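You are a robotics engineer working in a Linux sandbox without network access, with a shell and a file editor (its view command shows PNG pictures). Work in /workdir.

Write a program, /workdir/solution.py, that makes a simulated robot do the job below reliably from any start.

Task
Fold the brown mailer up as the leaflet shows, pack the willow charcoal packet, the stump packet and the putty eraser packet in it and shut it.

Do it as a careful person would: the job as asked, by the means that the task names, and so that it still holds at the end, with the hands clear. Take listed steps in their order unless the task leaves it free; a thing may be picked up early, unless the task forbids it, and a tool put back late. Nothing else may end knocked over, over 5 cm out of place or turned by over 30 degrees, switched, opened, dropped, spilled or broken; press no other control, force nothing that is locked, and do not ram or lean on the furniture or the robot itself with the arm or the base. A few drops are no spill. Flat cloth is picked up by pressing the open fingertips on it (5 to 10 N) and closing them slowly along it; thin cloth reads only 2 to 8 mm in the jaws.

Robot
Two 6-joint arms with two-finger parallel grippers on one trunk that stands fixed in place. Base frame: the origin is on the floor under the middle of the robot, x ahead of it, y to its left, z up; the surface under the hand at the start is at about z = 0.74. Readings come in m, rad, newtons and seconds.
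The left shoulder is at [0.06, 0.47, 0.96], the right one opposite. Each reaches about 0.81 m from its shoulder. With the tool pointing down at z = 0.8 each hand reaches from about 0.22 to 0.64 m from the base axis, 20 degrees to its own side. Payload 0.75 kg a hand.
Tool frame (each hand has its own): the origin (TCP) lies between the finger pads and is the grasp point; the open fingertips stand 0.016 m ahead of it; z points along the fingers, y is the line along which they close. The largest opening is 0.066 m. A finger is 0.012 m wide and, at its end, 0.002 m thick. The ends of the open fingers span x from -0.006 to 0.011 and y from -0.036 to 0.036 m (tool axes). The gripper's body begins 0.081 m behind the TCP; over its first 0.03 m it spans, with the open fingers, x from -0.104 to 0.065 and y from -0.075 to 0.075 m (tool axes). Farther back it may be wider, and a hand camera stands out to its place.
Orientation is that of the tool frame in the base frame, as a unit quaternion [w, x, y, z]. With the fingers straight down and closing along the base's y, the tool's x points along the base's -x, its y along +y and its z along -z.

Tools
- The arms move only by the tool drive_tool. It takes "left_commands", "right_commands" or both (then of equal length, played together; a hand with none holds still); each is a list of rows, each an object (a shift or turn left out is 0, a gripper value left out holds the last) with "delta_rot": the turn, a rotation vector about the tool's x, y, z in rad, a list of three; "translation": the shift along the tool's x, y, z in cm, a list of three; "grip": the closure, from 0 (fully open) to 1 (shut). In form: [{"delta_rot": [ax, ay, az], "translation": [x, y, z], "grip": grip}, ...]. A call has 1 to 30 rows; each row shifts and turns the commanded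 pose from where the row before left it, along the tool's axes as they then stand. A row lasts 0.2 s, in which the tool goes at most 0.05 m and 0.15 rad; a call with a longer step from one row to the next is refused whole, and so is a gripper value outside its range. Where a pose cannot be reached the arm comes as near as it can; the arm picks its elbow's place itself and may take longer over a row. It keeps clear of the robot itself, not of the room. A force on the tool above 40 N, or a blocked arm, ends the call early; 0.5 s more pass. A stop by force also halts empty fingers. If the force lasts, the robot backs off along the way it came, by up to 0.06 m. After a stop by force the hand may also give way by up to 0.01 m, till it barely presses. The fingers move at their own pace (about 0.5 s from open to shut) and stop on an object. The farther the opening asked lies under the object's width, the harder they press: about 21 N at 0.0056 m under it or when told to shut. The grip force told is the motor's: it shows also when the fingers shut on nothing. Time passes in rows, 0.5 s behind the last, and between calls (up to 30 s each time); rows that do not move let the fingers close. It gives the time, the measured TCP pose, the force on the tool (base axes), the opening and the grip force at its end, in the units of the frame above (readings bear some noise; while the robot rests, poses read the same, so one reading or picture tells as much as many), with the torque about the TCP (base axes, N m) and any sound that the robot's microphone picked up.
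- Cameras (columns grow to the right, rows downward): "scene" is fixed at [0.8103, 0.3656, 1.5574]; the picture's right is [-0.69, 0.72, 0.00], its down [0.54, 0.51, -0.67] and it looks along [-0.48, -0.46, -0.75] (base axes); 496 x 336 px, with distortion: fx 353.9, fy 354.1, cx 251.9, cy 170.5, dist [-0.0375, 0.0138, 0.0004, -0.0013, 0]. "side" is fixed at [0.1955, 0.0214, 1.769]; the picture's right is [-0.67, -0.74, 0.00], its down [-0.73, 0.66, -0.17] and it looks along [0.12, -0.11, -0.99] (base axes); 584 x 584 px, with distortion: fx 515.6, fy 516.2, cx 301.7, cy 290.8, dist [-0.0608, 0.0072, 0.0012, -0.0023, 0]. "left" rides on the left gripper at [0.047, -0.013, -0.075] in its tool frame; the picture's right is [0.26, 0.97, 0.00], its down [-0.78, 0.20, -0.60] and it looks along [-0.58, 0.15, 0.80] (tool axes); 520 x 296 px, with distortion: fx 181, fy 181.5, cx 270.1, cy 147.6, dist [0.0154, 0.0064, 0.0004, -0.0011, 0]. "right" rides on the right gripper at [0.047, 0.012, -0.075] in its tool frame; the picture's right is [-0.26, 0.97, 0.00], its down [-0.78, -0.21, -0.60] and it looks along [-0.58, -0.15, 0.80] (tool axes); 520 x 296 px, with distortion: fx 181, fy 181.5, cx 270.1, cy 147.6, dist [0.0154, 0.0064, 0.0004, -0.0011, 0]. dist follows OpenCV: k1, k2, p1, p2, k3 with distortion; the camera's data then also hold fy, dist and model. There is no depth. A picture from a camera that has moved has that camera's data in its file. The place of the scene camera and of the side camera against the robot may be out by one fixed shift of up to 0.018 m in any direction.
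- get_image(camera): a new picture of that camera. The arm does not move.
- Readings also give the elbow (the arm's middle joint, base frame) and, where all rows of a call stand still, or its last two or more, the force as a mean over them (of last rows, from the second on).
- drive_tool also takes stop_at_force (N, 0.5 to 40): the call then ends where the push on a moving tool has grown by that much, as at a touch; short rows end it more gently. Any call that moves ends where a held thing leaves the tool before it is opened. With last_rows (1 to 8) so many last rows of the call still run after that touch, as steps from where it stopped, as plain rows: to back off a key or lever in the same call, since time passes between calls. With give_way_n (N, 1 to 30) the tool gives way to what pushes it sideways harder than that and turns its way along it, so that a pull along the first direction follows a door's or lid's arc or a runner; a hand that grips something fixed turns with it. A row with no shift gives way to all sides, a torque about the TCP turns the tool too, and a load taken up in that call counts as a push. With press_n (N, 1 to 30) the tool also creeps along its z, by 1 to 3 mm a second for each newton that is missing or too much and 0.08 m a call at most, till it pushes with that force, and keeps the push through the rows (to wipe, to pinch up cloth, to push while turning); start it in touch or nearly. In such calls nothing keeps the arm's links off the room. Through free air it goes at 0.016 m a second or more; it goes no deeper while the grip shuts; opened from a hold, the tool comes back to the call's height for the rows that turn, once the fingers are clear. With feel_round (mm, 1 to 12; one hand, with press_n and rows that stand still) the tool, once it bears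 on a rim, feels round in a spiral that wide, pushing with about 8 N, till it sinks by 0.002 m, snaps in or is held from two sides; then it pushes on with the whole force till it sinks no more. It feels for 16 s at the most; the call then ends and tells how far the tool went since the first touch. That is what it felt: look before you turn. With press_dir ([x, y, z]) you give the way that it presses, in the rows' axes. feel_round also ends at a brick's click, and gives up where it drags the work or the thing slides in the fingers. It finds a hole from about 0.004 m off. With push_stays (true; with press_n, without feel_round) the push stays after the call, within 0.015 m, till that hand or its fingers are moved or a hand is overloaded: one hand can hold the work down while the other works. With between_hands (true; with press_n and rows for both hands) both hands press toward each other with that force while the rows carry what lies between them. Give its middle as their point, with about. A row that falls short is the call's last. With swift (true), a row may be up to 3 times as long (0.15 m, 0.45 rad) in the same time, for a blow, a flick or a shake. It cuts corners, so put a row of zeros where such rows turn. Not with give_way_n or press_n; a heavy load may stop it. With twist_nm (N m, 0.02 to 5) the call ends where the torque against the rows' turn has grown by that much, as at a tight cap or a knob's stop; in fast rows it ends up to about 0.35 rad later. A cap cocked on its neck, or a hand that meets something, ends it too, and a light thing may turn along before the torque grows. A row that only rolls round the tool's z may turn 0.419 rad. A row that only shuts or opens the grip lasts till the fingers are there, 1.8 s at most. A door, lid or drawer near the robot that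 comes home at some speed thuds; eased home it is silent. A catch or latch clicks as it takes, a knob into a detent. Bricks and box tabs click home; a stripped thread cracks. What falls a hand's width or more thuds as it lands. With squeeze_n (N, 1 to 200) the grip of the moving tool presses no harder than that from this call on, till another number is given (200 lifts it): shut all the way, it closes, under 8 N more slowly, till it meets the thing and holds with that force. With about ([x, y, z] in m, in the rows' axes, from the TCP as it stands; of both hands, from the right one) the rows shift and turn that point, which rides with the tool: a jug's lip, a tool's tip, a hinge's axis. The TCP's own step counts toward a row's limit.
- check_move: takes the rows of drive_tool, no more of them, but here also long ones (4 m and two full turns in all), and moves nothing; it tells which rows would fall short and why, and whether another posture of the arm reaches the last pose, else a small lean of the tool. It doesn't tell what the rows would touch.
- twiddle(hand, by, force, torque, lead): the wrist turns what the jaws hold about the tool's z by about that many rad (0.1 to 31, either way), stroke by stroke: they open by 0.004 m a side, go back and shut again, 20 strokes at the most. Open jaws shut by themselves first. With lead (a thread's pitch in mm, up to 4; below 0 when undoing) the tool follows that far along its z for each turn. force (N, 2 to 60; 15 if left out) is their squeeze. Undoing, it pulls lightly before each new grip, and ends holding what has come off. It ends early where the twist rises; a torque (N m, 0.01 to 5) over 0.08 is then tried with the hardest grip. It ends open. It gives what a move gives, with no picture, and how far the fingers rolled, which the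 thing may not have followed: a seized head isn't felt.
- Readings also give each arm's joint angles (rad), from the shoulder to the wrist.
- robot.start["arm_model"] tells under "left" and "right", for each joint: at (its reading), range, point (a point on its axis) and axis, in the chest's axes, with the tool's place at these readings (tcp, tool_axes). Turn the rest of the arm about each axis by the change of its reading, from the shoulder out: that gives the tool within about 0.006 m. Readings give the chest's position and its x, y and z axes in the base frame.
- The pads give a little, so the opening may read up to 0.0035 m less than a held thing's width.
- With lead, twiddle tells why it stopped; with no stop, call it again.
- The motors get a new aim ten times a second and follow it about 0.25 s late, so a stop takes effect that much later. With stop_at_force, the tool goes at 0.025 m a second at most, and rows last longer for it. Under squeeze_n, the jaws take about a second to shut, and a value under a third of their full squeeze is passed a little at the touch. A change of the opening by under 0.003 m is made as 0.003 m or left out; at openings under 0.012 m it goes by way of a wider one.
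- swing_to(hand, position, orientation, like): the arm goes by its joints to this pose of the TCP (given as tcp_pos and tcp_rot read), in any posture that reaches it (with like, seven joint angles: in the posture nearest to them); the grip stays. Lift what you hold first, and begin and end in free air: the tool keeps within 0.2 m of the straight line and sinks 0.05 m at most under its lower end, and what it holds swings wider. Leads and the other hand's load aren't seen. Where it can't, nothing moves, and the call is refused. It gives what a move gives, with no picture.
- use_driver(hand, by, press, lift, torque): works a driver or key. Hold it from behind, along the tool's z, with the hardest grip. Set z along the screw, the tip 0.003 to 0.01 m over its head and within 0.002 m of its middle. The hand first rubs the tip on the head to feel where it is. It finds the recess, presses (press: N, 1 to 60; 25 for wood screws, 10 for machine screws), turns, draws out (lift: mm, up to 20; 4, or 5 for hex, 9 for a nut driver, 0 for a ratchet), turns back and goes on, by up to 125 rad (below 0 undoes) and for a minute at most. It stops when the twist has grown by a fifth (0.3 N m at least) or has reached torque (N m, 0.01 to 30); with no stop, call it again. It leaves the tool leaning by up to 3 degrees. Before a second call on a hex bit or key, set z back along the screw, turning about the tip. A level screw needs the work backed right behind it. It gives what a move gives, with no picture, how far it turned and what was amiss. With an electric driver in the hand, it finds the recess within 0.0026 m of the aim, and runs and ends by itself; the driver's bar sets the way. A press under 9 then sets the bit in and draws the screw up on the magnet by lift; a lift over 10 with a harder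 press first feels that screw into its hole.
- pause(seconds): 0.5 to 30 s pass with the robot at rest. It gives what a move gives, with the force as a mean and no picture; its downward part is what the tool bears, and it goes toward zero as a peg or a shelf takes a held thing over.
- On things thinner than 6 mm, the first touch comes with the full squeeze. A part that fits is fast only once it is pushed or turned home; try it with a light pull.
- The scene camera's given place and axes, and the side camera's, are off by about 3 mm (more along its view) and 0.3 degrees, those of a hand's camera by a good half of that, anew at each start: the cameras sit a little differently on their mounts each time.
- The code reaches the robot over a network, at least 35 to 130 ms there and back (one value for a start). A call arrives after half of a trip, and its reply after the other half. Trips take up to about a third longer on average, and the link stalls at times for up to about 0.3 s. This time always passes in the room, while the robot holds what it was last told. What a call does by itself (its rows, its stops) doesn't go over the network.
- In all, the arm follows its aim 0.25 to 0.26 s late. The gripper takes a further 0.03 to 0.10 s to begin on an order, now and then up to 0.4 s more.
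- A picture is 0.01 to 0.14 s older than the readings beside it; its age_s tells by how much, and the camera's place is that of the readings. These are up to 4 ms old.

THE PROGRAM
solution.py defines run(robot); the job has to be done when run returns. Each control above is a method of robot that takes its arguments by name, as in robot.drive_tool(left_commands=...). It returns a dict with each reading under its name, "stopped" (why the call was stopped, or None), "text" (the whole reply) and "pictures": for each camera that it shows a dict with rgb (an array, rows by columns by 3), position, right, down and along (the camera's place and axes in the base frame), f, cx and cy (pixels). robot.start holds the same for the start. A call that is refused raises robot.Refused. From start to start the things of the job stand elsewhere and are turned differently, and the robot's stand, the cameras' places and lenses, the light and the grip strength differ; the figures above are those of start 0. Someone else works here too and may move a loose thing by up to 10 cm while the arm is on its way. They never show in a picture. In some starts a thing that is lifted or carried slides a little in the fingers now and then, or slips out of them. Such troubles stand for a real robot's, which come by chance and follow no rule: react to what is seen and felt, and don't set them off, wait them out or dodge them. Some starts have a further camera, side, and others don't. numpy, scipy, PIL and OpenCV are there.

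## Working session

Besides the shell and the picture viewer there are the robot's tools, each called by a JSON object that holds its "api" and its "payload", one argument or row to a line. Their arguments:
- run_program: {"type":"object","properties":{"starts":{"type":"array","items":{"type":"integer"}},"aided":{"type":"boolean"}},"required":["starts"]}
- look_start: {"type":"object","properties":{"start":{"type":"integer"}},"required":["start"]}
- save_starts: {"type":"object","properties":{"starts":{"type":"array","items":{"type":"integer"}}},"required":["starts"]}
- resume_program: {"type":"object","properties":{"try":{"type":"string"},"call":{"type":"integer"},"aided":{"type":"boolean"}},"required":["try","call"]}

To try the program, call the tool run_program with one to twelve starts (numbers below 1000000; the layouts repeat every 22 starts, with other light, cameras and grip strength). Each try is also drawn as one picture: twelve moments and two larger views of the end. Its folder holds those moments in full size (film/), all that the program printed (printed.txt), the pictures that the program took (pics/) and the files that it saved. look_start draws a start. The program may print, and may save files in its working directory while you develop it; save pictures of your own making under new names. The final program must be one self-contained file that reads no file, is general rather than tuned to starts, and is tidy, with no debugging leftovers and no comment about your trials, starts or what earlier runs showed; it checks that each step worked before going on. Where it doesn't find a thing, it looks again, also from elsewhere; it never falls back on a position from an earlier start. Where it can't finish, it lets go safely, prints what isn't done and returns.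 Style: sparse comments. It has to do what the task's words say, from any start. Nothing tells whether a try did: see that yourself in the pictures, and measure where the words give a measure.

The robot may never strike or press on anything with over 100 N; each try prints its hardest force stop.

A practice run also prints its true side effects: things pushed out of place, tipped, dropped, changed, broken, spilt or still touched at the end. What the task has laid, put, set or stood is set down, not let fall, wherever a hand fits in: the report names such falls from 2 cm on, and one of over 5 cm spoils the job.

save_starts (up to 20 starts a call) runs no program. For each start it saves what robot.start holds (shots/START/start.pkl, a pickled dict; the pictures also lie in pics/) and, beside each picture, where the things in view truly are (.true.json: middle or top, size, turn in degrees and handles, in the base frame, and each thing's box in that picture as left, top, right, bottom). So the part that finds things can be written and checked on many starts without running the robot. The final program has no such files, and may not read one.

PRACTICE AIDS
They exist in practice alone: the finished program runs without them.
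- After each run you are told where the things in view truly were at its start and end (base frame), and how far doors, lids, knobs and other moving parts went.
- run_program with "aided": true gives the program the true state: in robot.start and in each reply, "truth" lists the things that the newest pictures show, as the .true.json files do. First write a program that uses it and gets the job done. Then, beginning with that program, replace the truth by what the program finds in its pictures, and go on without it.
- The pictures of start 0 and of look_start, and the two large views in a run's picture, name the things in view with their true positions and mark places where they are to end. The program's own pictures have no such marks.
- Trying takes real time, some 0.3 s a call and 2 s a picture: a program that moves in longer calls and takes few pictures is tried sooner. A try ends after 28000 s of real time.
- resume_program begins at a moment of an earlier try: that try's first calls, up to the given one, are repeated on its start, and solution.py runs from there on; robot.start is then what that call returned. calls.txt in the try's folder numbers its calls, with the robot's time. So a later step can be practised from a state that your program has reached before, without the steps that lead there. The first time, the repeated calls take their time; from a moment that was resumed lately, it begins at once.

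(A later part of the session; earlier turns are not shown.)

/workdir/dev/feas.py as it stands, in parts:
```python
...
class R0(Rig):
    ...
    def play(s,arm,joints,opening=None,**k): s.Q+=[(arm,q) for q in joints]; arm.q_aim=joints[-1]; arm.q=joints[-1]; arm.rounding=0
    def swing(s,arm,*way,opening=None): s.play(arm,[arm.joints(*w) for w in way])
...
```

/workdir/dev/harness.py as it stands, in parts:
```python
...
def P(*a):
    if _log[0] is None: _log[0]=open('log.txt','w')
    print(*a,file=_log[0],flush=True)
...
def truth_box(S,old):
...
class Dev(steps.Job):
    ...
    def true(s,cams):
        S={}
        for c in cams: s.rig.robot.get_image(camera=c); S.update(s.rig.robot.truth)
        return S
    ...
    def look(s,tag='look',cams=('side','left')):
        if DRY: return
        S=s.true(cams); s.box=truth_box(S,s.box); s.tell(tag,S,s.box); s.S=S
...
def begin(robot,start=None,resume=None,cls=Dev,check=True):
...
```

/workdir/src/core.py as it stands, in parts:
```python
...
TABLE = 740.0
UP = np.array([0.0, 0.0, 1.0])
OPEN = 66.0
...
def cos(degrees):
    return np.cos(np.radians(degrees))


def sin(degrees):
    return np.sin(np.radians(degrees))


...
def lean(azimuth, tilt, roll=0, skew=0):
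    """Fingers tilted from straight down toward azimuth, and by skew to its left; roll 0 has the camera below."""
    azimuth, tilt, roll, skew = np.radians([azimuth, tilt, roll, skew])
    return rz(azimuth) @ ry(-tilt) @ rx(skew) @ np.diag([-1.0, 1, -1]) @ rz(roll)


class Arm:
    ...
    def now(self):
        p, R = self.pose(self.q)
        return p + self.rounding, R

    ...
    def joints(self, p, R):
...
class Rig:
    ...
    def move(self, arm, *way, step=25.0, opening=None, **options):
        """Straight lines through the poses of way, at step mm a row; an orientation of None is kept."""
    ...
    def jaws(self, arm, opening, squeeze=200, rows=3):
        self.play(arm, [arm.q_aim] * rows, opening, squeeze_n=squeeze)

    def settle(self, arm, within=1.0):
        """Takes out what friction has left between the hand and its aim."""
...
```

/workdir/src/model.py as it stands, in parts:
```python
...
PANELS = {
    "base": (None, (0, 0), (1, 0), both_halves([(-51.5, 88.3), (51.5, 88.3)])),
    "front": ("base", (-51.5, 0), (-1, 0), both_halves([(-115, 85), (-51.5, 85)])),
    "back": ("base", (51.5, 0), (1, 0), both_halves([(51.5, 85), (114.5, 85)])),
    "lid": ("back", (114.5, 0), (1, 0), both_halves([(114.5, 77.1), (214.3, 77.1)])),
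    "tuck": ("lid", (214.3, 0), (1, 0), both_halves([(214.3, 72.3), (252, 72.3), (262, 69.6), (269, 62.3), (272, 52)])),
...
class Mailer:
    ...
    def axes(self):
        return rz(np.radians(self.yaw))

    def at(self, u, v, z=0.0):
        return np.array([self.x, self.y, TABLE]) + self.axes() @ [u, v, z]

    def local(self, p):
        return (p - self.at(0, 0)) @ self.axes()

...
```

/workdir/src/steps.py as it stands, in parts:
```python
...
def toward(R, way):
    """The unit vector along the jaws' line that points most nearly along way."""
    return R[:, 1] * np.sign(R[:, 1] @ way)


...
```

{"api": "resume_program", "payload": {
  "try": "023_start6",
  "call": 38,
  "aided": true
}}

```text
start 6: the program ran to its end; ended at 86 s after 42 calls; force stops 0; side effects: none; picture: runs/024_start6/film.png
truly, at the start (base frame, m): brown mailer middle [0.311, 0.045, 0.741], turned -90.0 degrees; willow charcoal packet middle [0.506, -0.397, 0.766], turned -151.0 degrees; brown mailer inside top [0.315, 0.045, 0.743], turned -90.0 degrees; stump packet middle [0.464, -0.323, 0.766], turned -151.0 degrees; putty eraser packet middle [0.422, -0.249, 0.766], turned -151.0 degrees; brown mailer front wall middle [0.229, 0.045, 0.741], turned to 0.0 degrees (shut 90.0, open 0.0); brown mailer right front ear middle [0.23, -0.063, 0.741], turned to -0.0 degrees (shut 90.0, open 0.0); brown mailer right outer wall middle [0.311, -0.075, 0.741], turned to -0.0 degrees (shut 90.0, open 0.0); brown mailer right wall top middle [0.311, -0.11, 0.741], turned to -0.0 degrees (shut 90.0, open 0.0); brown mailer back wall middle [0.395, 0.044, 0.741], turned to -0.0 degrees (shut 90.0, open 0.0); brown mailer right back ear middle [0.393,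 -0.063, 0.741], turned to 0.0 degrees (shut 90.0, open 0.0); brown mailer right inner wall middle [0.311, -0.144, 0.741], turned to -0.0 degrees (shut 90.0, open 0.0); brown mailer left front ear middle [0.23, 0.152, 0.741], turned to -0.0 degrees (shut 90.0, open 0.0); brown mailer left outer wall middle [0.311, 0.165, 0.741], turned to -0.0 degrees (shut 90.0, open 0.0); brown mailer left back ear middle [0.393, 0.152, 0.741], turned to 0.0 degrees (shut 90.0, open 0.0); brown mailer lid middle [0.476, 0.044, 0.741], turned to -0.0 degrees (shut 90.0, open 0.0)
truly, at the end (base frame, m): brown mailer middle [0.378, 0.219, 0.742], turned -99.0 degrees; willow charcoal packet middle [0.506, -0.397, 0.766], turned -151.0 degrees; brown mailer inside top [0.382, 0.218, 0.743], turned -99.0 degrees; stump packet middle [0.464, -0.323, 0.766], turned -151.0 degrees; putty eraser packet middle [0.422, -0.249, 0.766], turned -151.0 degrees; brown mailer left back ear middle [0.475, 0.312, 0.742], turned to 0.1 degrees (shut 90.0, open 0.0); brown mailer left outer wall middle [0.397, 0.337, 0.742], turned to 0.0 degrees (shut 90.0, open 0.0); brown mailer left lid wing middle [0.556, 0.292, 0.742], turned to 0.1 degrees (shut 90.0, open 0.0); brown mailer left wall top middle [0.402, 0.372, 0.742], turned to 0.0 degrees (shut 90.0, open 0.0); brown mailer back wall middle [0.46, 0.206, 0.742], turned to -0.0 degrees (shut 90.0, open 0.0); brown mailer left inner wall middle [0.408, 0.405, 0.742], turned to 0.0 degrees (shut 90.0, open 0.0); brown mailer lid middle [0.54, 0.193, 0.742], turned to 0.0 degrees (shut 90.0, open 0.0); brown mailer left front ear middle [0.314, 0.338, 0.742], turned to 0.0 degrees (shut 90.0, open 0.0); brown mailer front wall middle [0.296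, 0.232, 0.742], turned to 0.0 degrees (shut 90.0, open 0.0); brown mailer tuck flap middle [0.617, 0.18, 0.742], turned to 0.0 degrees (shut 90.0, open 0.0); brown mailer right back ear middle [0.442, 0.1, 0.742], turned to 0.0 degrees (shut 90.0, open 0.0)
truly, parts that move: brown mailer front wall turns from 90 (shut) to 0 (open) degrees: 0 at the start, 0 to 0 on the way, 0 at the end; brown mailer right front ear turns from 90 (shut) to 0 (open) degrees: -0 at the start, -0 to -0 on the way, 0 at the end; brown mailer right outer wall turns from 90 (shut) to 0 (open) degrees: -0 at the start, -0 to -0 on the way, -0 at the end; brown mailer right wall top turns from 90 (shut) to 0 (open) degrees: -0 at the start, -0.2 to 0.8 on the way, 0.8 at the end; brown mailer back wall turns from 90 (shut) to 0 (open) degrees: -0 at the start, -0 to -0 on the way, -0 at the end; brown mailer right back ear turns from 90 (shut) to 0 (open) degrees: 0 at the start, 0 to 0 on the way, 0 at the end; brown mailer right inner wall turns from 90 (shut) to 0 (open) degrees: -0 at the start, -0 to 1.1 on the way, 0.7 at the end; brown mailer left front ear turns from 90 (shut) to 0 (open) degrees: -0 at the start, -0 to -0 on the way, 0 at the end
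```

```bash
cd /workdir; d=$(ls -d runs/* | tail -1); echo $d; cat $d/log.txt; ls $d/pics | grep png | tr '\n' ' '
```

```text
runs/024_start6
    down #45 (374.8 227.3 -9.3)  tips [  24.9 -161.4    7.5] [  24.9 -226.4   -0.2] w 65.5 err [-0.1 -1.6  0.2]
    pushed #47 (374.8 227.3 -9.3)  tips [  25.  -154.6    7.3] [  25.1 -220.1   -0.2] w 65.9 err [ 0.  -3.1  0. ]
    pressed #49 (374.8 227.3 -9.3)  tips [  25.2 -153.6    2.5] [  25.5 -219.5    1. ] w 65.9 err [ 0.4 -2.6  6.6]
    squeezed #51 (375.0 226.3 -9.2)  tips [  25.  -153.6    2.6] [  25.5 -217.2    1.4] w 63.6 err [ 0.9 -2.3  6.9]
    20 #53 (374.9 222.4 -8.7) Rinner=1 tips [  25.6 -155.9    3. ] [  25.4 -200.9   19.7] w 48.0 err [ 3.1 -1.   4. ]
    50 #55 (374.9 222.2 -8.8)  tips [  25.6 -159.5   14.4] [  25.6 -171.    28.1] w 17.9 err [ 3.1  2.2 -0.1]
look #59 t59 (374.9 225.1 -9.0) Rtop=1 z 0.742 tilt 0
    down #66 (375.0 225.1 -9.1) Rtop=1 tips [ 76.5 137.9   1.2] [76.9 86.4  7.7] w 51.9 err [-1.1  0.1  1.8]
    pushed #68 (374.7 222.6 -9.3) Rtop=1 tips [ 74.8 134.1   0.9] [75.3 82.6  7.5] w 51.9 err [-2.2  1.6  1.5]
    pressed #70 (375.9 222.0 -9.9) Rtop=1 tips [ 75.4 134.7   0.3] [75.6 82.8  1.7] w 51.9 err [0.6 1.  5.7]
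    squeezed #72 (376.7 222.0 -10.0) Rtop=1 tips [ 75.8 134.    0.3] [76.  82.5  1.8] w 51.5 err [2.  0.5 5.7]
    20 #74 (376.2 222.2 -9.8) Rtop=1 tips [ 76.1 122.1  15.4] [76.7 87.2  2.8] w 37.1 err [ 1.5 -1.2  4.1]
    50 #76 (376.1 223.7 -9.4) Rtop=1 tips [72.9 97.7 19.1] [72.9 91.6 12. ] w 9.4 err [-3.1 -1.3 -0.6]
look #80 t85 (377.9 218.9 -9.1) Rtop=1 z 0.742 tilt 0
043_left.png 052_left.png 054_left.png 056_left.png 059_left.png 061_left.png 063_left.png 067_side.png 068_left.png 077_left.png 079_left.png 081_left.png 084_left.png 086_left.png 088_left.png 092_side.png 093_left.png 
```

```bash
cd /workdir; cat > solution.py <<'E'
import sys; sys.path.insert(0,'/workdir/dev')
from harness import *
from steps import toward
def pinch(J,panel,u,v,roll,extra=4.5,t0=3.5,depth=-4,sq=7,plan=None):
    arm,rig,box=J.left,J.rig,J.box
    _,pivot,out,_=PANELS[panel]
    span=min(OPEN,(np.array([u,v])-pivot)@out+extra)
    inward,az=-box.axes()@[*out,0],np.degrees(np.arctan2(-out[1],-out[0]))
    def outer(along,z,tilt):
        R=box.lean(az,tilt,roll); return box.at(u,v,z)+inward*along+toward(R,inward)*span/2,R
    def inner(z,tilt):
        R=box.lean(az,tilt,roll); return box.at(u,v,z)+inward*(span+4)-toward(R,inward)*span/2,R
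    def t(tag):
        S=J.true(('left',)); b=truth_box(S,J.box); p,R=arm.now(); T=[b.local(p+k*R[:,1]*arm.width/2) for k in (1,-1)]
        P('   ',tag,'t%.1f'%rig.robot.t,S[panel]['now'] if panel in S else None,'tips',*T,'w %.1f'%arm.width,'grip',rig.robot.last['left_grip_force'])
    P(panel,extra,t0,depth,sq)
    rig.swing(arm,outer(-6,80,7),opening=span); rig.move(arm,outer(-6,6,7)); rig.settle(arm)
    rig.move(arm,outer(-5,-1,7),outer(4,-1,7),outer(4,-2,t0),inner(depth,t0),step=2)
    rig.jaws(arm,0,squeeze=sq,rows=5); t('sq')
    for tl in plan:
        rig.move(arm,*[inner(depth,-a) for a in tl]); t(tl[-1])
    rig.jaws(arm,span); rig.move(arm,inner(6,-tl[-1]*.7),inner(40,-10),inner(80,0),step=15); J.look(cams=('left',))
def run(robot):
    J=begin(robot,resume='023_start6/a',check=False); L,R=J.left,J.right
    pinch(J,'left back ear',76,133,-90,plan=[[0],[3],[6],[9],[12],[15]])
    pinch(J,'left inner',25,220,-90,plan=[[0],[6],[12],[12],[12],[18],[24],[24]*10])
    pinch(J,'left back ear',76,133,-90,extra=14,sq=10,depth=-8,plan=[[3,9,15,21,27,33]])
E
```

```text
(no output)
```

{"api": "resume_program", "payload": {
  "try": "023_start6",
  "call": 38,
  "aided": true
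}}

```text
start 6: the program ran to its end; ended at 109 s after 63 calls; force stops 0; side effects: none; picture: runs/025_start6/film.png
truly, at the start (base frame, m): brown mailer middle [0.311, 0.045, 0.741], turned -90.0 degrees; willow charcoal packet middle [0.506, -0.397, 0.766], turned -151.0 degrees; brown mailer inside top [0.315, 0.045, 0.743], turned -90.0 degrees; stump packet middle [0.464, -0.323, 0.766], turned -151.0 degrees; putty eraser packet middle [0.422, -0.249, 0.766], turned -151.0 degrees; brown mailer front wall middle [0.229, 0.045, 0.741], turned to 0.0 degrees (shut 90.0, open 0.0); brown mailer right front ear middle [0.23, -0.063, 0.741], turned to -0.0 degrees (shut 90.0, open 0.0); brown mailer right outer wall middle [0.311, -0.075, 0.741], turned to -0.0 degrees (shut 90.0, open 0.0); brown mailer right wall top middle [0.311, -0.11, 0.741], turned to -0.0 degrees (shut 90.0, open 0.0); brown mailer back wall middle [0.395, 0.044, 0.741], turned to -0.0 degrees (shut 90.0, open 0.0); brown mailer right back ear middle [0.393, -0.063, 0.741], turned to 0.0 degrees (shut 90.0, open 0.0); brown mailer right inner wall middle [0.311, -0.144, 0.741], turned to -0.0 degrees (shut 90.0, open 0.0); brown mailer left front ear middle [0.23, 0.152, 0.741], turned to -0.0 degrees (shut 90.0, open 0.0); brown mailer left outer wall middle [0.311, 0.165, 0.741], turned to -0.0 degrees (shut 90.0, open 0.0); brown mailer left back ear middle [0.393, 0.152, 0.741], turned to 0.0 degrees (shut 90.0, open 0.0); brown mailer lid middle [0.476, 0.044, 0.741], turned to -0.0 degrees (shut 90.0, open 0.0)
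truly, at the end (base frame, m): brown mailer middle [0.366, 0.188, 0.742], turned -103.0 degrees; willow charcoal packet middle [0.506, -0.397, 0.766], turned -151.0 degrees; brown mailer inside top [0.37, 0.187, 0.743], turned -103.0 degrees; stump packet middle [0.464, -0.323, 0.766], turned -151.0 degrees; putty eraser packet middle [0.422, -0.249, 0.766], turned -151.0 degrees; brown mailer left back ear middle [0.469, 0.274, 0.747], turned to 14.4 degrees (shut 90.0, open 0.0); brown mailer left outer wall middle [0.393, 0.305, 0.742], turned to 0.0 degrees (shut 90.0, open 0.0); brown mailer left lid wing middle [0.548, 0.249, 0.742], turned to 0.1 degrees (shut 90.0, open 0.0); brown mailer left wall top middle [0.4, 0.339, 0.742], turned to -0.0 degrees (shut 90.0, open 0.0); brown mailer back wall middle [0.447, 0.169, 0.742], turned to 0.0 degrees (shut 90.0, open 0.0); brown mailer left inner wall middle [0.408, 0.372, 0.742], turned to 0.0 degrees (shut 90.0, open 0.0); brown mailer lid middle [0.526, 0.151, 0.742], turned to 0.0 degrees (shut 90.0, open 0.0); brown mailer left front ear middle [0.31, 0.311, 0.742], turned to 0.0 degrees (shut 90.0, open 0.0); brown mailer front wall middle [0.285, 0.206, 0.742], turned to 0.0 degrees (shut 90.0, open 0.0); brown mailer tuck flap middle [0.602, 0.134, 0.742], turned to 0.0 degrees (shut 90.0, open 0.0); brown mailer right back ear middle [0.421, 0.065, 0.742], turned to 0.0 degrees (shut 90.0, open 0.0)
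truly, parts that move: brown mailer front wall turns from 90 (shut) to 0 (open) degrees: 0 at the start, 0 to 0 on the way, 0 at the end; brown mailer right front ear turns from 90 (shut) to 0 (open) degrees: -0 at the start, -0 to -0 on the way, 0 at the end; brown mailer right outer wall turns from 90 (shut) to 0 (open) degrees: -0 at the start, -0 to -0 on the way, 0 at the end; brown mailer right wall top turns from 90 (shut) to 0 (open) degrees: -0 at the start, -0 to -0 on the way, -0 at the end; brown mailer back wall turns from 90 (shut) to 0 (open) degrees: -0 at the start, -0 to -0 on the way, 0 at the end; brown mailer right back ear turns from 90 (shut) to 0 (open) degrees: 0 at the start, 0 to 0 on the way, 0 at the end; brown mailer right inner wall turns from 90 (shut) to 0 (open) degrees: -0 at the start, -0 to -0 on the way, -0 at the end; brown mailer left front ear turns from 90 (shut) to 0 (open) degrees: -0 at the start, -0 to -0 on the way, 0 at the end
```

```bash
cd /workdir; d=$(ls -d runs/* | tail -1); echo $d; cat $d/log.txt; ls $d/pics | grep png | tr '\n' ' '
```

```text
runs/025_start6
left back ear 4.5 3.5 -4 7
    sq t48.1 0.0 tips [ 78.1 134.6  -0.8] [79.6 91.4  1.8] w 43.3 grip 6.7
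    0 t49.0 3.2 tips [ 78.3 134.4   1.7] [79.8 91.1  2. ] w 43.3 grip 6.6
    3 t49.9 6.2 tips [ 78.2 134.2   4.4] [79.7 91.   2.3] w 43.3 grip 7.2
    6 t50.8 9.2 tips [ 78.2 133.9   6.7] [79.7 90.9  2.3] w 43.3 grip 6.8
    9 t51.7 12.3 tips [ 78.4 133.5   9.3] [79.9 90.8  2.7] w 43.3 grip 6.8
    12 t52.6 15.2 tips [ 78.3 132.9  11.8] [79.8 90.5  2.9] w 43.3 grip 6.5
    15 t53.5 18.2 tips [ 78.2 132.1  14.4] [79.8 90.3  3.3] w 43.3 grip 7.0
look #61 t57 (370.6 219.3 -10.7) Lbackear=2 z 0.742 tilt 0
left inner 4.5 3.5 -4 7
    sq t72.5 0.0 tips [ 25.2 226.9  -0.8] [ 26.8 175.5   1.9] w 51.5 grip 5.0
    0 t74.0 0.0 tips [ 26.7 208.8   2. ] [ 26.8 174.9   1.9] w 33.9 grip 0.0
    6 t75.3 0.0 tips [ 25.9 196.5   4.9] [ 25.9 180.6   3.2] w 16.0 grip 0.1
    12 t76.2 0.0 tips [ 23.9 189.7   2.4] [ 23.9 189.7   2.4] w 0.0 grip 24.8
    12 t77.2 0.0 tips [ 23.9 189.7   2.4] [ 23.9 189.7   2.4] w 0.0 grip 25.6
    12 t78.1 0.0 tips [ 23.9 189.7   2.4] [ 23.9 189.7   2.4] w 0.0 grip 25.5
    18 t79.0 0.0 tips [ 22.6 188.    2.7] [ 22.6 188.    2.7] w 0.0 grip 25.5
    24 t79.9 0.0 tips [ 22.7 186.4   5.9] [ 22.7 186.4   5.9] w 0.0 grip 24.7
    24 t82.6 0.0 tips [ 23.1 186.9   6.1] [ 23.1 186.9   6.1] w 0.0 grip 25.5
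look #88 t86 (370.7 197.3 -10.7) Lbackear=2 z 0.742 tilt 0
left back ear 14 3.5 -8 10
    sq t102.5 2.0 tips [ 76.3 134.8  -0.9] [79.3 90.9  1.9] w 44.1 grip 9.5
    33 t105.2 38.5 tips [ 77.3 125.7  28.1] [79.8 89.3  4.7] w 43.3 grip 9.6
look #101 t109 (365.9 187.6 -12.9) Lbackear=14 z 0.742 tilt 0
044_left.png 054_left.png 056_left.png 058_left.png 060_left.png 062_left.png 064_left.png 067_left.png 070_left.png 081_left.png 083_left.png 085_left.png 087_left.png 089_left.png 092_left.png 094_left.png 096_left.png 098_left.png 102_left.png 113_left.png 115_left.png 119_left.png 
```

```bash
cd /workdir; cat > /tmp/pinch.py <<'E'
from harness import *
from steps import toward
def pinch(J,panel,u,v,roll,extra=4.5,dz=3.4,depth=-7,sq=10,push=10,end=40):
    arm,rig,box=J.left,J.rig,J.box
    _,pivot,out,_=PANELS[panel]
    span=min(OPEN,(np.array([u,v])-pivot)@out+extra); t0=np.degrees(dz/span)
    inward,az=-box.axes()@[*out,0],np.degrees(np.arctan2(-out[1],-out[0]))
    def outer(along,z,tilt):
        R=box.lean(az,tilt,roll); return box.at(u,v,z)+inward*along+toward(R,inward)*span/2,R
    def inner(z,tilt):
        R=box.lean(az,tilt,roll); return box.at(u,v,z)+inward*(span+push-6)-toward(R,inward)*(span-6)/2,R
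    def t(tag):
        S=J.true(('left',)); b=truth_box(S,J.box); p,R=arm.now(); T=[b.local(p+k*R[:,1]*arm.width/2) for k in (1,-1)]
        P('   ',tag,'t%.1f'%rig.robot.t,S[panel]['now'] if panel in S else None,'tips',*T,'w %.1f'%arm.width,'grip',rig.robot.last['left_grip_force'],'moved',box.local(b.at(0,0))[:2])
    P(panel,extra,dz,depth,sq)
    rig.swing(arm,outer(-6,80,8),opening=span); rig.move(arm,outer(-6,6,8)); rig.settle(arm)
    rig.move(arm,outer(-5,-1,8),outer(push,-1,8),step=2.5); t('push')
    rig.move(arm,outer(push,-1,t0),outer(push,depth-dz,t0),step=2); t('press')
    rig.jaws(arm,0,squeeze=sq,rows=5); t('sq')
    rig.move(arm,*[inner(np.interp(a,[0,20],[depth,-2]),-a) for a in np.arange(0,end+1,5)]); t(end)
    rig.jaws(arm,span); rig.move(arm,inner(6,-end*.7),inner(40,-10),inner(80,0),step=15); J.look(cams=('left',))
E
cp /tmp/pinch.py dev/pinch.py
cat > solution.py <<'E'
import sys; sys.path.insert(0,'/workdir/dev')
from pinch import *
def run(robot):
    J=begin(robot,resume='023_start6/a',check=False); L,R=J.left,J.right
    pinch(J,'left inner',0,220,-90)
    pinch(J,'right inner',0,-220,90)
    pinch(J,'front',-115,0,90)
    pinch(J,'left back ear',76,133,-90)
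E
```

```text
(no output)
```

{"api": "resume_program", "payload": {
  "try": "023_start6",
  "call": 38,
  "aided": true
}}

```text
start 6: the program crashed; ended at 45 s after 10 calls; force stops 1, the hardest at 40 N; side effects: none; picture: runs/026_start6/film.png
truly, at the start (base frame, m): brown mailer middle [0.311, 0.045, 0.741], turned -90.0 degrees; willow charcoal packet middle [0.506, -0.397, 0.766], turned -151.0 degrees; brown mailer inside top [0.315, 0.045, 0.743], turned -90.0 degrees; stump packet middle [0.464, -0.323, 0.766], turned -151.0 degrees; putty eraser packet middle [0.422, -0.249, 0.766], turned -151.0 degrees; brown mailer front wall middle [0.229, 0.045, 0.741], turned to 0.0 degrees (shut 90.0, open 0.0); brown mailer right front ear middle [0.23, -0.063, 0.741], turned to -0.0 degrees (shut 90.0, open 0.0); brown mailer right outer wall middle [0.311, -0.075, 0.741], turned to -0.0 degrees (shut 90.0, open 0.0); brown mailer right wall top middle [0.311, -0.11, 0.741], turned to -0.0 degrees (shut 90.0, open 0.0); brown mailer back wall middle [0.395, 0.044, 0.741], turned to -0.0 degrees (shut 90.0, open 0.0); brown mailer right back ear middle [0.393, -0.063, 0.741], turned to 0.0 degrees (shut 90.0, open 0.0); brown mailer right inner wall middle [0.311, -0.144, 0.741], turned to -0.0 degrees (shut 90.0, open 0.0); brown mailer left front ear middle [0.23, 0.152, 0.741], turned to -0.0 degrees (shut 90.0, open 0.0); brown mailer left outer wall middle [0.311, 0.165, 0.741], turned to -0.0 degrees (shut 90.0, open 0.0); brown mailer left back ear middle [0.393, 0.152, 0.741], turned to 0.0 degrees (shut 90.0, open 0.0); brown mailer lid middle [0.476, 0.044, 0.741], turned to -0.0 degrees (shut 90.0, open 0.0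)
truly, at the end (base frame, m): brown mailer middle [0.375, 0.212, 0.742], turned -98.0 degrees; willow charcoal packet middle [0.506, -0.397, 0.766], turned -151.0 degrees; brown mailer inside top [0.379, 0.212, 0.743], turned -98.0 degrees; stump packet middle [0.464, -0.323, 0.766], turned -151.0 degrees; putty eraser packet middle [0.422, -0.249, 0.766], turned -151.0 degrees; brown mailer left inner wall middle [0.402, 0.399, 0.742], turned to -0.0 degrees (shut 90.0, open 0.0); brown mailer left wall top middle [0.397, 0.365, 0.742], turned to -0.0 degrees (shut 90.0, open 0.0); brown mailer left outer wall middle [0.392, 0.331, 0.742], turned to 0.0 degrees (shut 90.0, open 0.0); brown mailer left back ear middle [0.471, 0.307, 0.742], turned to 0.0 degrees (shut 90.0, open 0.0); brown mailer left front ear middle [0.31, 0.33, 0.742], turned to 0.0 degrees (shut 90.0, open 0.0); brown mailer left lid wing middle [0.552, 0.287, 0.742], turned to 0.0 degrees (shut 90.0, open 0.0); brown mailer back wall middle [0.457, 0.2, 0.742], turned to -0.0 degrees (shut 90.0, open 0.0); brown mailer front wall middle [0.293, 0.224, 0.742], turned to 0.0 degrees (shut 90.0, open 0.0); brown mailer lid middle [0.537, 0.188, 0.742], turned to 0.0 degrees (shut 90.0, open 0.0); brown mailer tuck flap middle [0.614, 0.177, 0.742], turned to 0.0 degrees (shut 90.0, open 0.0); brown mailer right back ear middle [0.44, 0.094, 0.742], turned to 0.0 degrees (shut 90.0, open 0.0)
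truly, parts that move: brown mailer front wall turns from 90 (shut) to 0 (open) degrees: 0 at the start, 0 to 0 on the way, 0 at the end; brown mailer right front ear turns from 90 (shut) to 0 (open) degrees: -0 at the start, -0 to -0 on the way, 0 at the end; brown mailer right outer wall turns from 90 (shut) to 0 (open) degrees: -0 at the start, -0 to -0 on the way, 0 at the end; brown mailer right wall top turns from 90 (shut) to 0 (open) degrees: -0 at the start, -0 to -0 on the way, -0 at the end; brown mailer back wall turns from 90 (shut) to 0 (open) degrees: -0 at the start, -0 to -0 on the way, -0 at the end; brown mailer right back ear turns from 90 (shut) to 0 (open) degrees: 0 at the start, 0 to 0 on the way, 0 at the end; brown mailer right inner wall turns from 90 (shut) to 0 (open) degrees: -0 at the start, -0 to -0 on the way, -0 at the end; brown mailer left front ear turns from 90 (shut) to 0 (open) degrees: -0 at the start, -0 to -0 on the way, 0 at the end
Traceback (most recent call last):
  File "solution.py", line 5, in run
    pinch(J,'left inner',0,220,-90)
    ~~~~~^^^^^^^^^^^^^^^^^^^^^^^^^^
  File "/workdir/dev/pinch.py", line 19, in pinch
    rig.jaws(arm,0,squeeze=sq,rows=5); t('sq')
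    ~~~~~~~~^^^^^^^^^^^^^^^^^^^^^^^^^
  File "/workdir/src/core.py", line 191, in jaws
    self.play(arm, [arm.q_aim] * rows, opening, squeeze_n=squeeze)
    ~~~~~~~~~^^^^^^^^^^^^^^^^^^^^^^^^^^^^^^^^^^^^^^^^^^^^^^^^^^^^^
  File "/workdir/src/core.py", line 162, in play
    raise Trouble(f"the {arm.name} arm was held up: {reply['stopped']}")
core.Trouble: the left arm was held up: stopped in row 1 (left hand): the force on the tool passed its limit at 40 N (the readings are from after the stop); the commanded pose is now the measured one
```

```bash
cd /workdir; d=$(ls -d runs/* | tail -1); echo $d; cat $d/log.txt; ls $d/pics | grep png | tr '\n' ' '
```

```text
runs/026_start6
left inner 4.5 3.4 -7 10
    push t41.1 -0.0 tips [  1.1 224.5  -1. ] [  0.4 159.2   8.3] w 65.9 grip 0.0 moved [  2.1 -13.3]
    press t43.2 -0.0 tips [  1.  224.4  -1. ] [  0.7 158.6   2.4] w 65.9 grip 0.0 moved [  2.3 -14.8]
  call 48 ['stopped in row 1 (left hand): the force on the tool passed its limit at 40 N (the readings are from after the stop); the commanded pose is now the measured one']
044_left.png 052_left.png 055_left.png 
```

```bash
cd /workdir; sed -n 1,25p dev/blank.py | cut -c1-330; python3 - <<'E'
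import cv2
a=cv2.imread('/workdir/runs/026_start6/pics/055_left.png'); b=cv2.imread('/workdir/runs/025_start6/pics/119_left.png')
import numpy as np
cv2.imwrite('/workdir/v/a.png',cv2.resize(np.vstack([a,b]),None,fx=2,fy=2,interpolation=cv2.INTER_CUBIC))
E
```

```text
import numpy as np,cv2
from cam import *
from scipy.ndimage import map_coordinates, gaussian_filter
from scipy.optimize import least_squares
HALF=[(-115,10),(-115,86.5),(-111,86.5),(-110.5,110),(-96,133),(-55,133),(-55,87),(-53,87),(-53,152.5),(-49,152.5),(-46.5,220),(-8.5,220),(8.5,220),(46.5,220),(49,152.5),(53,152.5),(53,87),(55,87),(55,133),(96,133),(110.5,110),(112,86),(115,79),(118,82),(125,98),(137,113),(150,125),(162,131.7),(187.7,131.7),(207.5,78),(215,78),(
OUT=np.array(HALF+[(u,-v) for u,v in HALF[::-1]])/1000
def samples(step=0.004):
    P=[];N=[]
    for a,b in zip(OUT[:-1],OUT[1:]):
        L=np.linalg.norm(b-a)
        if L<0.009 or (abs(abs(a[0])-0.054)<0.002 and abs(abs(b[0])-0.054)<0.002) or abs(a[0])==abs(b[0])==0.0085: continue
        n=max(1,int((L-0.004)/step)); d=(b-a)/L
        for t in (np.arange(n)+.5)/n*(L-0.004)+0.002: P.append(a+t*d); N.append([-d[1],d[0]])
    return np.array(P),np.array(N)
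def chroma(rgb):
    f=gaussian_filter(rgb.astype(np.float32),(0.7,0.7,0))
    return (f[...,0]-f[...,2])/(f.sum(2)+30), f.mean(2)
def fitcam(c,ctr,yaw,verbose=False,R=None,p=None,ranges=(30,20,12,6,4,3)):
    a=np.radians(yaw); M=np.array([[np.cos(a),-np.sin(a)],[np.sin(a),np.cos(a)]])
    P,N=samples(); W=np.c_[P@M.T+ctr,np.full(len(P),0.7425)]; Wn=np.c_[N@M.T,np.zeros(len(P))]
    ch,lum=chroma(c['rgb']); R=camR(c) if R is None else R; p=c['position'].copy() if p is None else p
    h,w=ch.shape
    for rg in ranges:
        uv=proj(c,W,R,p); T=np.c_[-Wn[:,1],Wn[:,0],Wn[:,2]]
        t=proj(c,W+T*1e-3,R,p)-uv; n=np.c_[t[:,1],-t[:,0]]; n/=np.linalg.norm(n,axis=1)[:,None]
```

View /workdir/v/a.png

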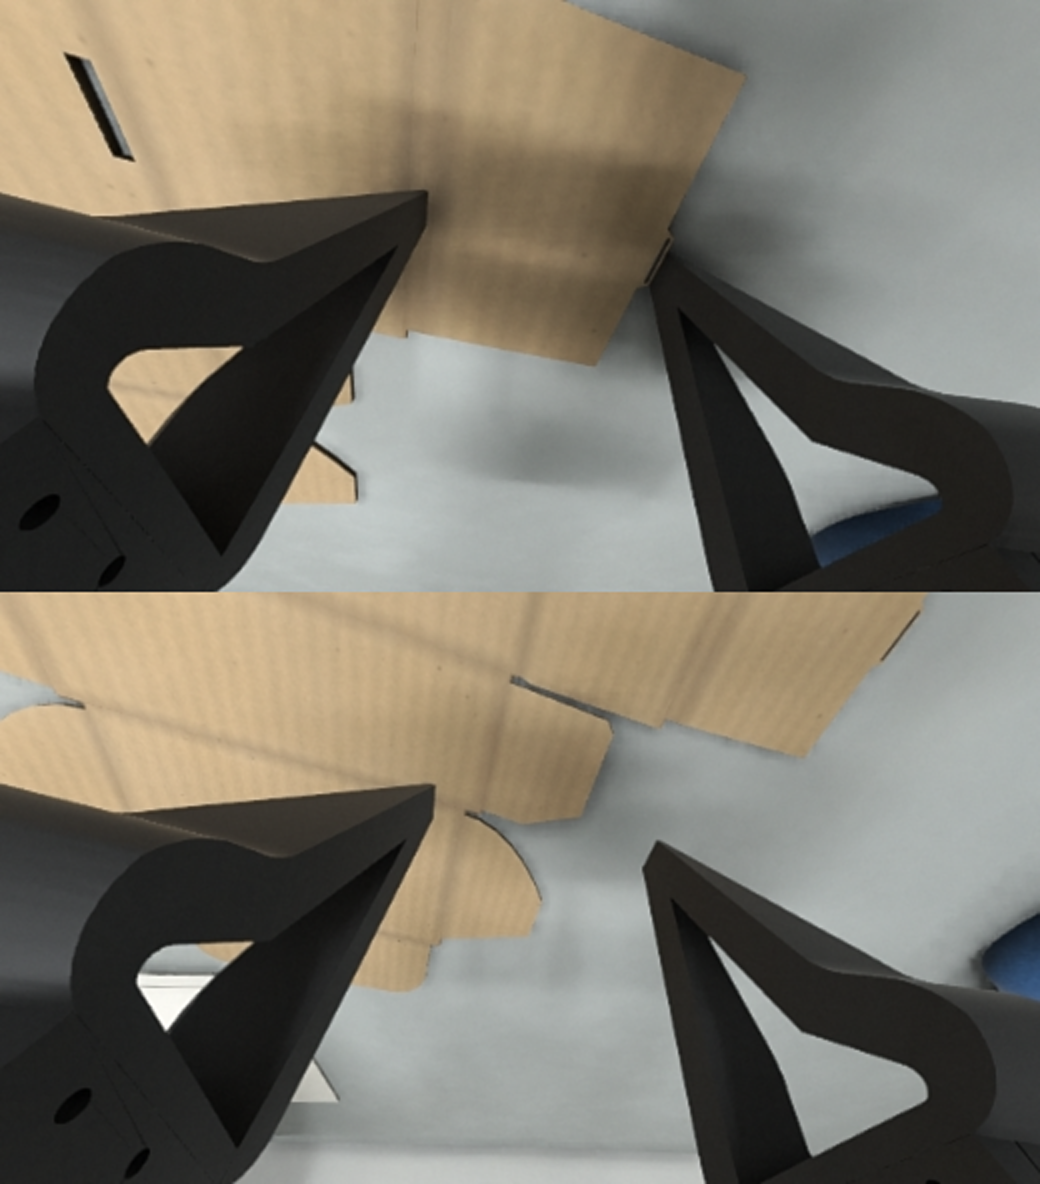

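```bash
cd /workdir; cat > solution.py <<'E'
import sys; sys.path.insert(0,'/workdir/dev')
from pinch import *
def run(robot):
    J=begin(robot,resume='023_start6/a',check=False); L,R=J.left,J.right
    k=dict(depth=-1,sq=8,push=7)
    pinch(J,'left inner',25,220,-90,**k)
    pinch(J,'right inner',25,-220,90,**k)
    pinch(J,'front',-115,0,90,**k)
    pinch(J,'left back ear',76,133,-90,**k)
E
sed -i "s/'grip',rig.robot.last\['left_grip_force'\]/'grip',rig.robot.last['left_grip_force'],'F',rig.robot.last['left_contact_force']/" dev/pinch.py
```

```text
(no output)
```

{"api": "resume_program", "payload": {
  "try": "023_start6",
  "call": 38,
  "aided": true
}}

```text
start 6: the program crashed; ended at 88 s after 36 calls; force stops 1, the hardest at 40 N; side effects: mailer is still touched; mailer front is still touched; picture: runs/027_start6/film.png
truly, at the start (base frame, m): brown mailer middle [0.311, 0.045, 0.741], turned -90.0 degrees; willow charcoal packet middle [0.506, -0.397, 0.766], turned -151.0 degrees; brown mailer inside top [0.315, 0.045, 0.743], turned -90.0 degrees; stump packet middle [0.464, -0.323, 0.766], turned -151.0 degrees; putty eraser packet middle [0.422, -0.249, 0.766], turned -151.0 degrees; brown mailer front wall middle [0.229, 0.045, 0.741], turned to 0.0 degrees (shut 90.0, open 0.0); brown mailer right front ear middle [0.23, -0.063, 0.741], turned to -0.0 degrees (shut 90.0, open 0.0); brown mailer right outer wall middle [0.311, -0.075, 0.741], turned to -0.0 degrees (shut 90.0, open 0.0); brown mailer right wall top middle [0.311, -0.11, 0.741], turned to -0.0 degrees (shut 90.0, open 0.0); brown mailer back wall middle [0.395, 0.044, 0.741], turned to -0.0 degrees (shut 90.0, open 0.0); brown mailer right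 back ear middle [0.393, -0.063, 0.741], turned to 0.0 degrees (shut 90.0, open 0.0); brown mailer right inner wall middle [0.311, -0.144, 0.741], turned to -0.0 degrees (shut 90.0, open 0.0); brown mailer left front ear middle [0.23, 0.152, 0.741], turned to -0.0 degrees (shut 90.0, open 0.0); brown mailer left outer wall middle [0.311, 0.165, 0.741], turned to -0.0 degrees (shut 90.0, open 0.0); brown mailer left back ear middle [0.393, 0.152, 0.741], turned to 0.0 degrees (shut 90.0, open 0.0); brown mailer lid middle [0.476, 0.044, 0.741], turned to -0.0 degrees (shut 90.0, open 0.0)
truly, at the end (base frame, m): brown mailer middle [0.375, 0.222, 0.742], turned -98.0 degrees; willow charcoal packet middle [0.506, -0.397, 0.766], turned -151.0 degrees; brown mailer inside top [0.379, 0.222, 0.743], turned -98.0 degrees; stump packet middle [0.464, -0.323, 0.766], turned -151.0 degrees; putty eraser packet middle [0.422, -0.249, 0.766], turned -151.0 degrees; brown mailer front wall middle [0.293, 0.234, 0.742], turned to 0.0 degrees (shut 90.0, open 0.0); brown mailer right front ear middle [0.28, 0.127, 0.742], turned to 0.0 degrees (shut 90.0, open 0.0); brown mailer left front ear middle [0.309, 0.34, 0.742], turned to 0.0 degrees (shut 90.0, open 0.0); brown mailer right outer wall middle [0.359, 0.103, 0.742], turned to 0.0 degrees (shut 90.0, open 0.0); brown mailer left outer wall middle [0.392, 0.341, 0.742], turned to 0.1 degrees (shut 90.0, open 0.0); brown mailer back wall middle [0.458, 0.211, 0.742], turned to -0.0 degrees (shut 90.0, open 0.0); brown mailer right wall top middle [0.354, 0.069, 0.742], turned to -0.1 degrees (shut 90.0, open 0.0); brown mailer left wall top middle [0.397, 0.376, 0.742], turned to -1.2 degrees (shut 90.0, open 0.0);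 brown mailer right back ear middle [0.441, 0.105, 0.742], turned to 0.0 degrees (shut 90.0, open 0.0); brown mailer right inner wall middle [0.349, 0.035, 0.742], turned to 0.1 degrees (shut 90.0, open 0.0); brown mailer left back ear middle [0.471, 0.318, 0.742], turned to 0.0 degrees (shut 90.0, open 0.0)
truly, parts that move: brown mailer front wall turns from 90 (shut) to 0 (open) degrees: 0 at the start, 0 to 0 on the way, 0 at the end; brown mailer right front ear turns from 90 (shut) to 0 (open) degrees: -0 at the start, -0 to -0 on the way, 0 at the end; brown mailer right outer wall turns from 90 (shut) to 0 (open) degrees: -0 at the start, -0 to -0 on the way, 0 at the end; brown mailer right wall top turns from 90 (shut) to 0 (open) degrees: -0 at the start, -0.1 to -0 on the way, -0.1 at the end; brown mailer back wall turns from 90 (shut) to 0 (open) degrees: -0 at the start, -0 to -0 on the way, -0 at the end; brown mailer right back ear turns from 90 (shut) to 0 (open) degrees: 0 at the start, 0 to 0 on the way, 0 at the end; brown mailer right inner wall turns from 90 (shut) to 0 (open) degrees: -0 at the start, -0 to 0.3 on the way, 0.1 at the end; brown mailer left front ear turns from 90 (shut) to 0 (open) degrees: -0 at the start, -0 to -0 on the way, 0 at the end
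Traceback (most recent call last):
  File "solution.py", line 8, in run
    pinch(J,'front',-115,0,90,**k)
    ~~~~~^^^^^^^^^^^^^^^^^^^^^^^^^
  File "/workdir/dev/pinch.py", line 18, in pinch
    rig.move(arm,outer(push,-1,t0),outer(push,depth-dz,t0),step=2); t('press')
    ~~~~~~~~^^^^^^^^^^^^^^^^^^^^^^^^^^^^^^^^^^^^^^^^^^^^^^^^^^^^^^
  File "/workdir/src/core.py", line 175, in move
    self.play(arm, joints, opening, **options)
    ~~~~~~~~~^^^^^^^^^^^^^^^^^^^^^^^^^^^^^^^^^
  File "/workdir/src/core.py", line 162, in play
    raise Trouble(f"the {arm.name} arm was held up: {reply['stopped']}")
core.Trouble: the left arm was held up: stopped in row 4 (left hand): the force on the tool passed its limit at 40 N (the readings are from after the stop); the commanded pose is now the measured one
```

```bash
cd /workdir; d=$(ls -d runs/* | tail -1); echo $d; cat $d/log.txt
```

```text
runs/027_start6
left inner 4.5 3.4 -1 8
    push t38.9 -0.0 tips [ 25.6 221.   -0.5] [ 25.  155.8   8.9] w 65.9 grip 0.0 F [6.5, -0.2, -6.3] moved [ 0.7 -8.4]
    press t40.4 -0.0 tips [ 26.5 221.6  -0.7] [ 26.2 155.8   3. ] w 65.9 grip 0.1 F [0.2, -0.1, 12.9] moved [ 0.7 -8.6]
    sq t46.9 0.1 tips [ 26.8 221.3  -0.6] [ 26.6 167.9   2. ] w 53.4 grip 4.2 F [-5.1, 4.9, 14.2] moved [ 0.7 -8.5]
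    40 t49.4 42.3 tips [ 27.4 205.4  41.1] [ 27.4 165.3   7.5] w 52.3 grip 7.2 F [-6.9, 4.0, 18.4] moved [ 1.5 -9.3]
look #52 t53 (373.8 215.8 -8.4) Ltop=-1 Linner=12 z 0.742 tilt 0
right inner 4.5 3.4 -1 8
    push t62.6 -0.0 tips [  24.5 -152.4    8.7] [  24.3 -217.7   -0.2] w 65.9 grip 0.0 F [15.0, -23.2, -5.3] moved [0.1 1.6]
    press t64.1 -0.0 tips [  24.9 -152.2    2.8] [  24.5 -217.6   -0.3] w 65.5 grip 0.1 F [1.8, -3.5, 11.2] moved [0.2 2.9]
    sq t70.6 0.3 tips [  24.5 -159.1    2.6] [  24.5 -217.5   -0.1] w 58.5 grip 6.1 F [-3.1, 4.4, 8.4] moved [0.2 4.4]
    40 t74.6 0.1 tips [  23.1 -176.    14.6] [  23.  -181.9   19.6] w 7.8 grip 0.0 F [7.2, -5.7, -7.0] moved [0.3 1.6]
look #68 t78 (374.9 222.6 -8.0) Ltop=-1 Linner=12 z 0.742 tilt 0
front 4.5 3.4 -1 8
    push t86.3 0.0 tips [-54.2  -2.9   7.2] [-119.6   -1.1   -0.3] w 65.9 grip 0.1 F [-19.6, 13.8, 22.8] moved [ 0.1 -0.1]
  call 74 ['stopped in row 4 (left hand): the force on the tool passed its limit at 40 N (the readings are from after the stop); the commanded pose is now the measured one']
```

```bash
cd /workdir
cat > dev/pinch.py <<'E'
from harness import *
from steps import toward
def pinch(J,panel,u,v,roll,short=5,depth=-3,depth2=-5,sq=8,push=6,end=40,hover=0.8,lite=False):
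    arm,rig,box=J.left,J.rig,J.box
    _,pivot,out,_=PANELS[panel]
    Lf=(np.array([u,v])-pivot)@out; span=min(OPEN,Lf+4); t0=np.degrees(2.8/(Lf-short))
    inward,az=-box.axes()@[*out,0],np.degrees(np.arctan2(-out[1],-out[0]))
    def outer(along,z,tilt,w=span):
        R=box.lean(az,tilt,roll); return box.at(u,v,z)+inward*along+toward(R,inward)*w/2,R
    def t(tag):
        S=J.true(('left',)); b=truth_box(S,J.box); p,R=arm.now(); T=[b.local(p+k*R[:,1]*arm.width/2) for k in (1,-1)]
        P('   ',tag,'t%.1f'%rig.robot.t,S[panel]['now'] if panel in S else None,'tips',*T,'w %.1f'%arm.width,'grip',rig.robot.last['left_grip_force'],'F',rig.robot.last['left_contact_force'],'moved',box.local(b.at(0,0))[:2])
    P(panel,short,depth,depth2,sq)
    rig.swing(arm,outer(-6,80,7),opening=span); rig.move(arm,outer(-6,8,7),outer(-6,hover,7),step=15); rig.settle(arm,0.7)
    rig.move(arm,outer(push,hover,7),step=2.5); t('push')
    rig.move(arm,outer(push,hover,t0),outer(push,depth,t0),step=2)
    rig.play(arm,[arm.joints(*outer(push,depth,t0,Lf-short))],0,squeeze_n=sq); rig.jaws(arm,0,squeeze=sq,rows=1); t('sq')
    p,R=arm.now(); w=arm.width; tip=p+toward(R,inward)*w/2; tip[2]=TABLE; d=Lf-w
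    def inner(z,a):
        R=box.lean(az,-a,roll); return tip+UP*(z+d*sin(a))+inward*d*(1-cos(a))-toward(R,inward)*w/2,R
    rig.move(arm,inner(depth2,-t0),*[inner(depth2,a) for a in np.arange(0,end+1,5)]); t(end)
    rig.jaws(arm,span,rows=1); rig.move(arm,inner(14,end*.8),inner(45,10),inner(80,0),step=15); J.look(cams=('left',))
E
cat > solution.py <<'E'
import sys; sys.path.insert(0,'/workdir/dev')
from pinch import *
def run(robot):
    J=begin(robot,resume='023_start6/a',check=False); L,R=J.left,J.right
    k={}
    pinch(J,'right inner',25,-220,90,**k)
    pinch(J,'left inner',25,220,-90,**k)
    pinch(J,'left back ear',76,133,-90,**k)
    pinch(J,'front',-115,0,90,**k)
E
```

```text
(no output)
```

{"api": "resume_program", "payload": {
  "try": "023_start6",
  "call": 38,
  "aided": true
}}

```text
start 6: the program ran to its end; ended at 108 s after 64 calls; force stops 0; side effects: none; picture: runs/028_start6/film.png
truly, at the start (base frame, m): brown mailer middle [0.311, 0.045, 0.741], turned -90.0 degrees; willow charcoal packet middle [0.506, -0.397, 0.766], turned -151.0 degrees; brown mailer inside top [0.315, 0.045, 0.743], turned -90.0 degrees; stump packet middle [0.464, -0.323, 0.766], turned -151.0 degrees; putty eraser packet middle [0.422, -0.249, 0.766], turned -151.0 degrees; brown mailer front wall middle [0.229, 0.045, 0.741], turned to 0.0 degrees (shut 90.0, open 0.0); brown mailer right front ear middle [0.23, -0.063, 0.741], turned to -0.0 degrees (shut 90.0, open 0.0); brown mailer right outer wall middle [0.311, -0.075, 0.741], turned to -0.0 degrees (shut 90.0, open 0.0); brown mailer right wall top middle [0.311, -0.11, 0.741], turned to -0.0 degrees (shut 90.0, open 0.0); brown mailer back wall middle [0.395,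 0.044, 0.741], turned to -0.0 degrees (shut 90.0, open 0.0); brown mailer right back ear middle [0.393, -0.063, 0.741], turned to 0.0 degrees (shut 90.0, open 0.0); brown mailer right inner wall middle [0.311, -0.144, 0.741], turned to -0.0 degrees (shut 90.0, open 0.0); brown mailer left front ear middle [0.23, 0.152, 0.741], turned to -0.0 degrees (shut 90.0, open 0.0); brown mailer left outer wall middle [0.311, 0.165, 0.741], turned to -0.0 degrees (shut 90.0, open 0.0); brown mailer left back ear middle [0.393, 0.152, 0.741], turned to 0.0 degrees (shut 90.0, open 0.0); brown mailer lid middle [0.476, 0.044, 0.741], turned to -0.0 degrees (shut 90.0, open 0.0)
truly, at the end (base frame, m): brown mailer middle [0.389, 0.205, 0.742], turned -98.0 degrees; willow charcoal packet middle [0.506, -0.397, 0.766], turned -151.0 degrees; brown mailer inside top [0.393, 0.204, 0.743], turned -98.0 degrees; stump packet middle [0.464, -0.323, 0.766], turned -151.0 degrees; putty eraser packet middle [0.422, -0.249, 0.766], turned -151.0 degrees; brown mailer front wall middle [0.308, 0.216, 0.742], turned to 0.0 degrees (shut 90.0, open 0.0); brown mailer right front ear middle [0.294, 0.11, 0.742], turned to 0.1 degrees (shut 90.0, open 0.0); brown mailer left front ear middle [0.324, 0.323, 0.742], turned to 0.1 degrees (shut 90.0, open 0.0); brown mailer right outer wall middle [0.373, 0.086, 0.742], turned to 0.0 degrees (shut 90.0, open 0.0); brown mailer left outer wall middle [0.406, 0.323, 0.742], turned to 0.2 degrees (shut 90.0, open 0.0); brown mailer back wall middle [0.472, 0.193, 0.742], turned to -0.0 degrees (shut 90.0, open 0.0); brown mailer right wall top middle [0.368, 0.051, 0.742], turned to -0.1 degrees (shut 90.0, open 0.0); brown mailer left wall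 top middle [0.411, 0.358, 0.742], turned to -1.2 degrees (shut 90.0, open 0.0); brown mailer right back ear middle [0.455, 0.087, 0.742], turned to 0.1 degrees (shut 90.0, open 0.0); brown mailer left back ear middle [0.485, 0.3, 0.742], turned to 0.0 degrees (shut 90.0, open 0.0); brown mailer right inner wall middle [0.363, 0.018, 0.742], turned to 0.1 degrees (shut 90.0, open 0.0)
truly, parts that move: brown mailer front wall turns from 90 (shut) to 0 (open) degrees: 0 at the start, 0 to 0 on the way, 0 at the end; brown mailer right front ear turns from 90 (shut) to 0 (open) degrees: -0 at the start, -0 to 0.1 on the way, 0.1 at the end; brown mailer right outer wall turns from 90 (shut) to 0 (open) degrees: -0 at the start, -0 to -0 on the way, 0 at the end; brown mailer right wall top turns from 90 (shut) to 0 (open) degrees: -0 at the start, -0.1 to -0 on the way, -0.1 at the end; brown mailer back wall turns from 90 (shut) to 0 (open) degrees: -0 at the start, -0 to -0 on the way, -0 at the end; brown mailer right back ear turns from 90 (shut) to 0 (open) degrees: 0 at the start, 0 to 0.1 on the way, 0.1 at the end; brown mailer right inner wall turns from 90 (shut) to 0 (open) degrees: -0 at the start, -0 to 1 on the way, 0.1 at the end; brown mailer left front ear turns from 90 (shut) to 0 (open) degrees: -0 at the start, -0 to 0.1 on the way, 0.1 at the end
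```

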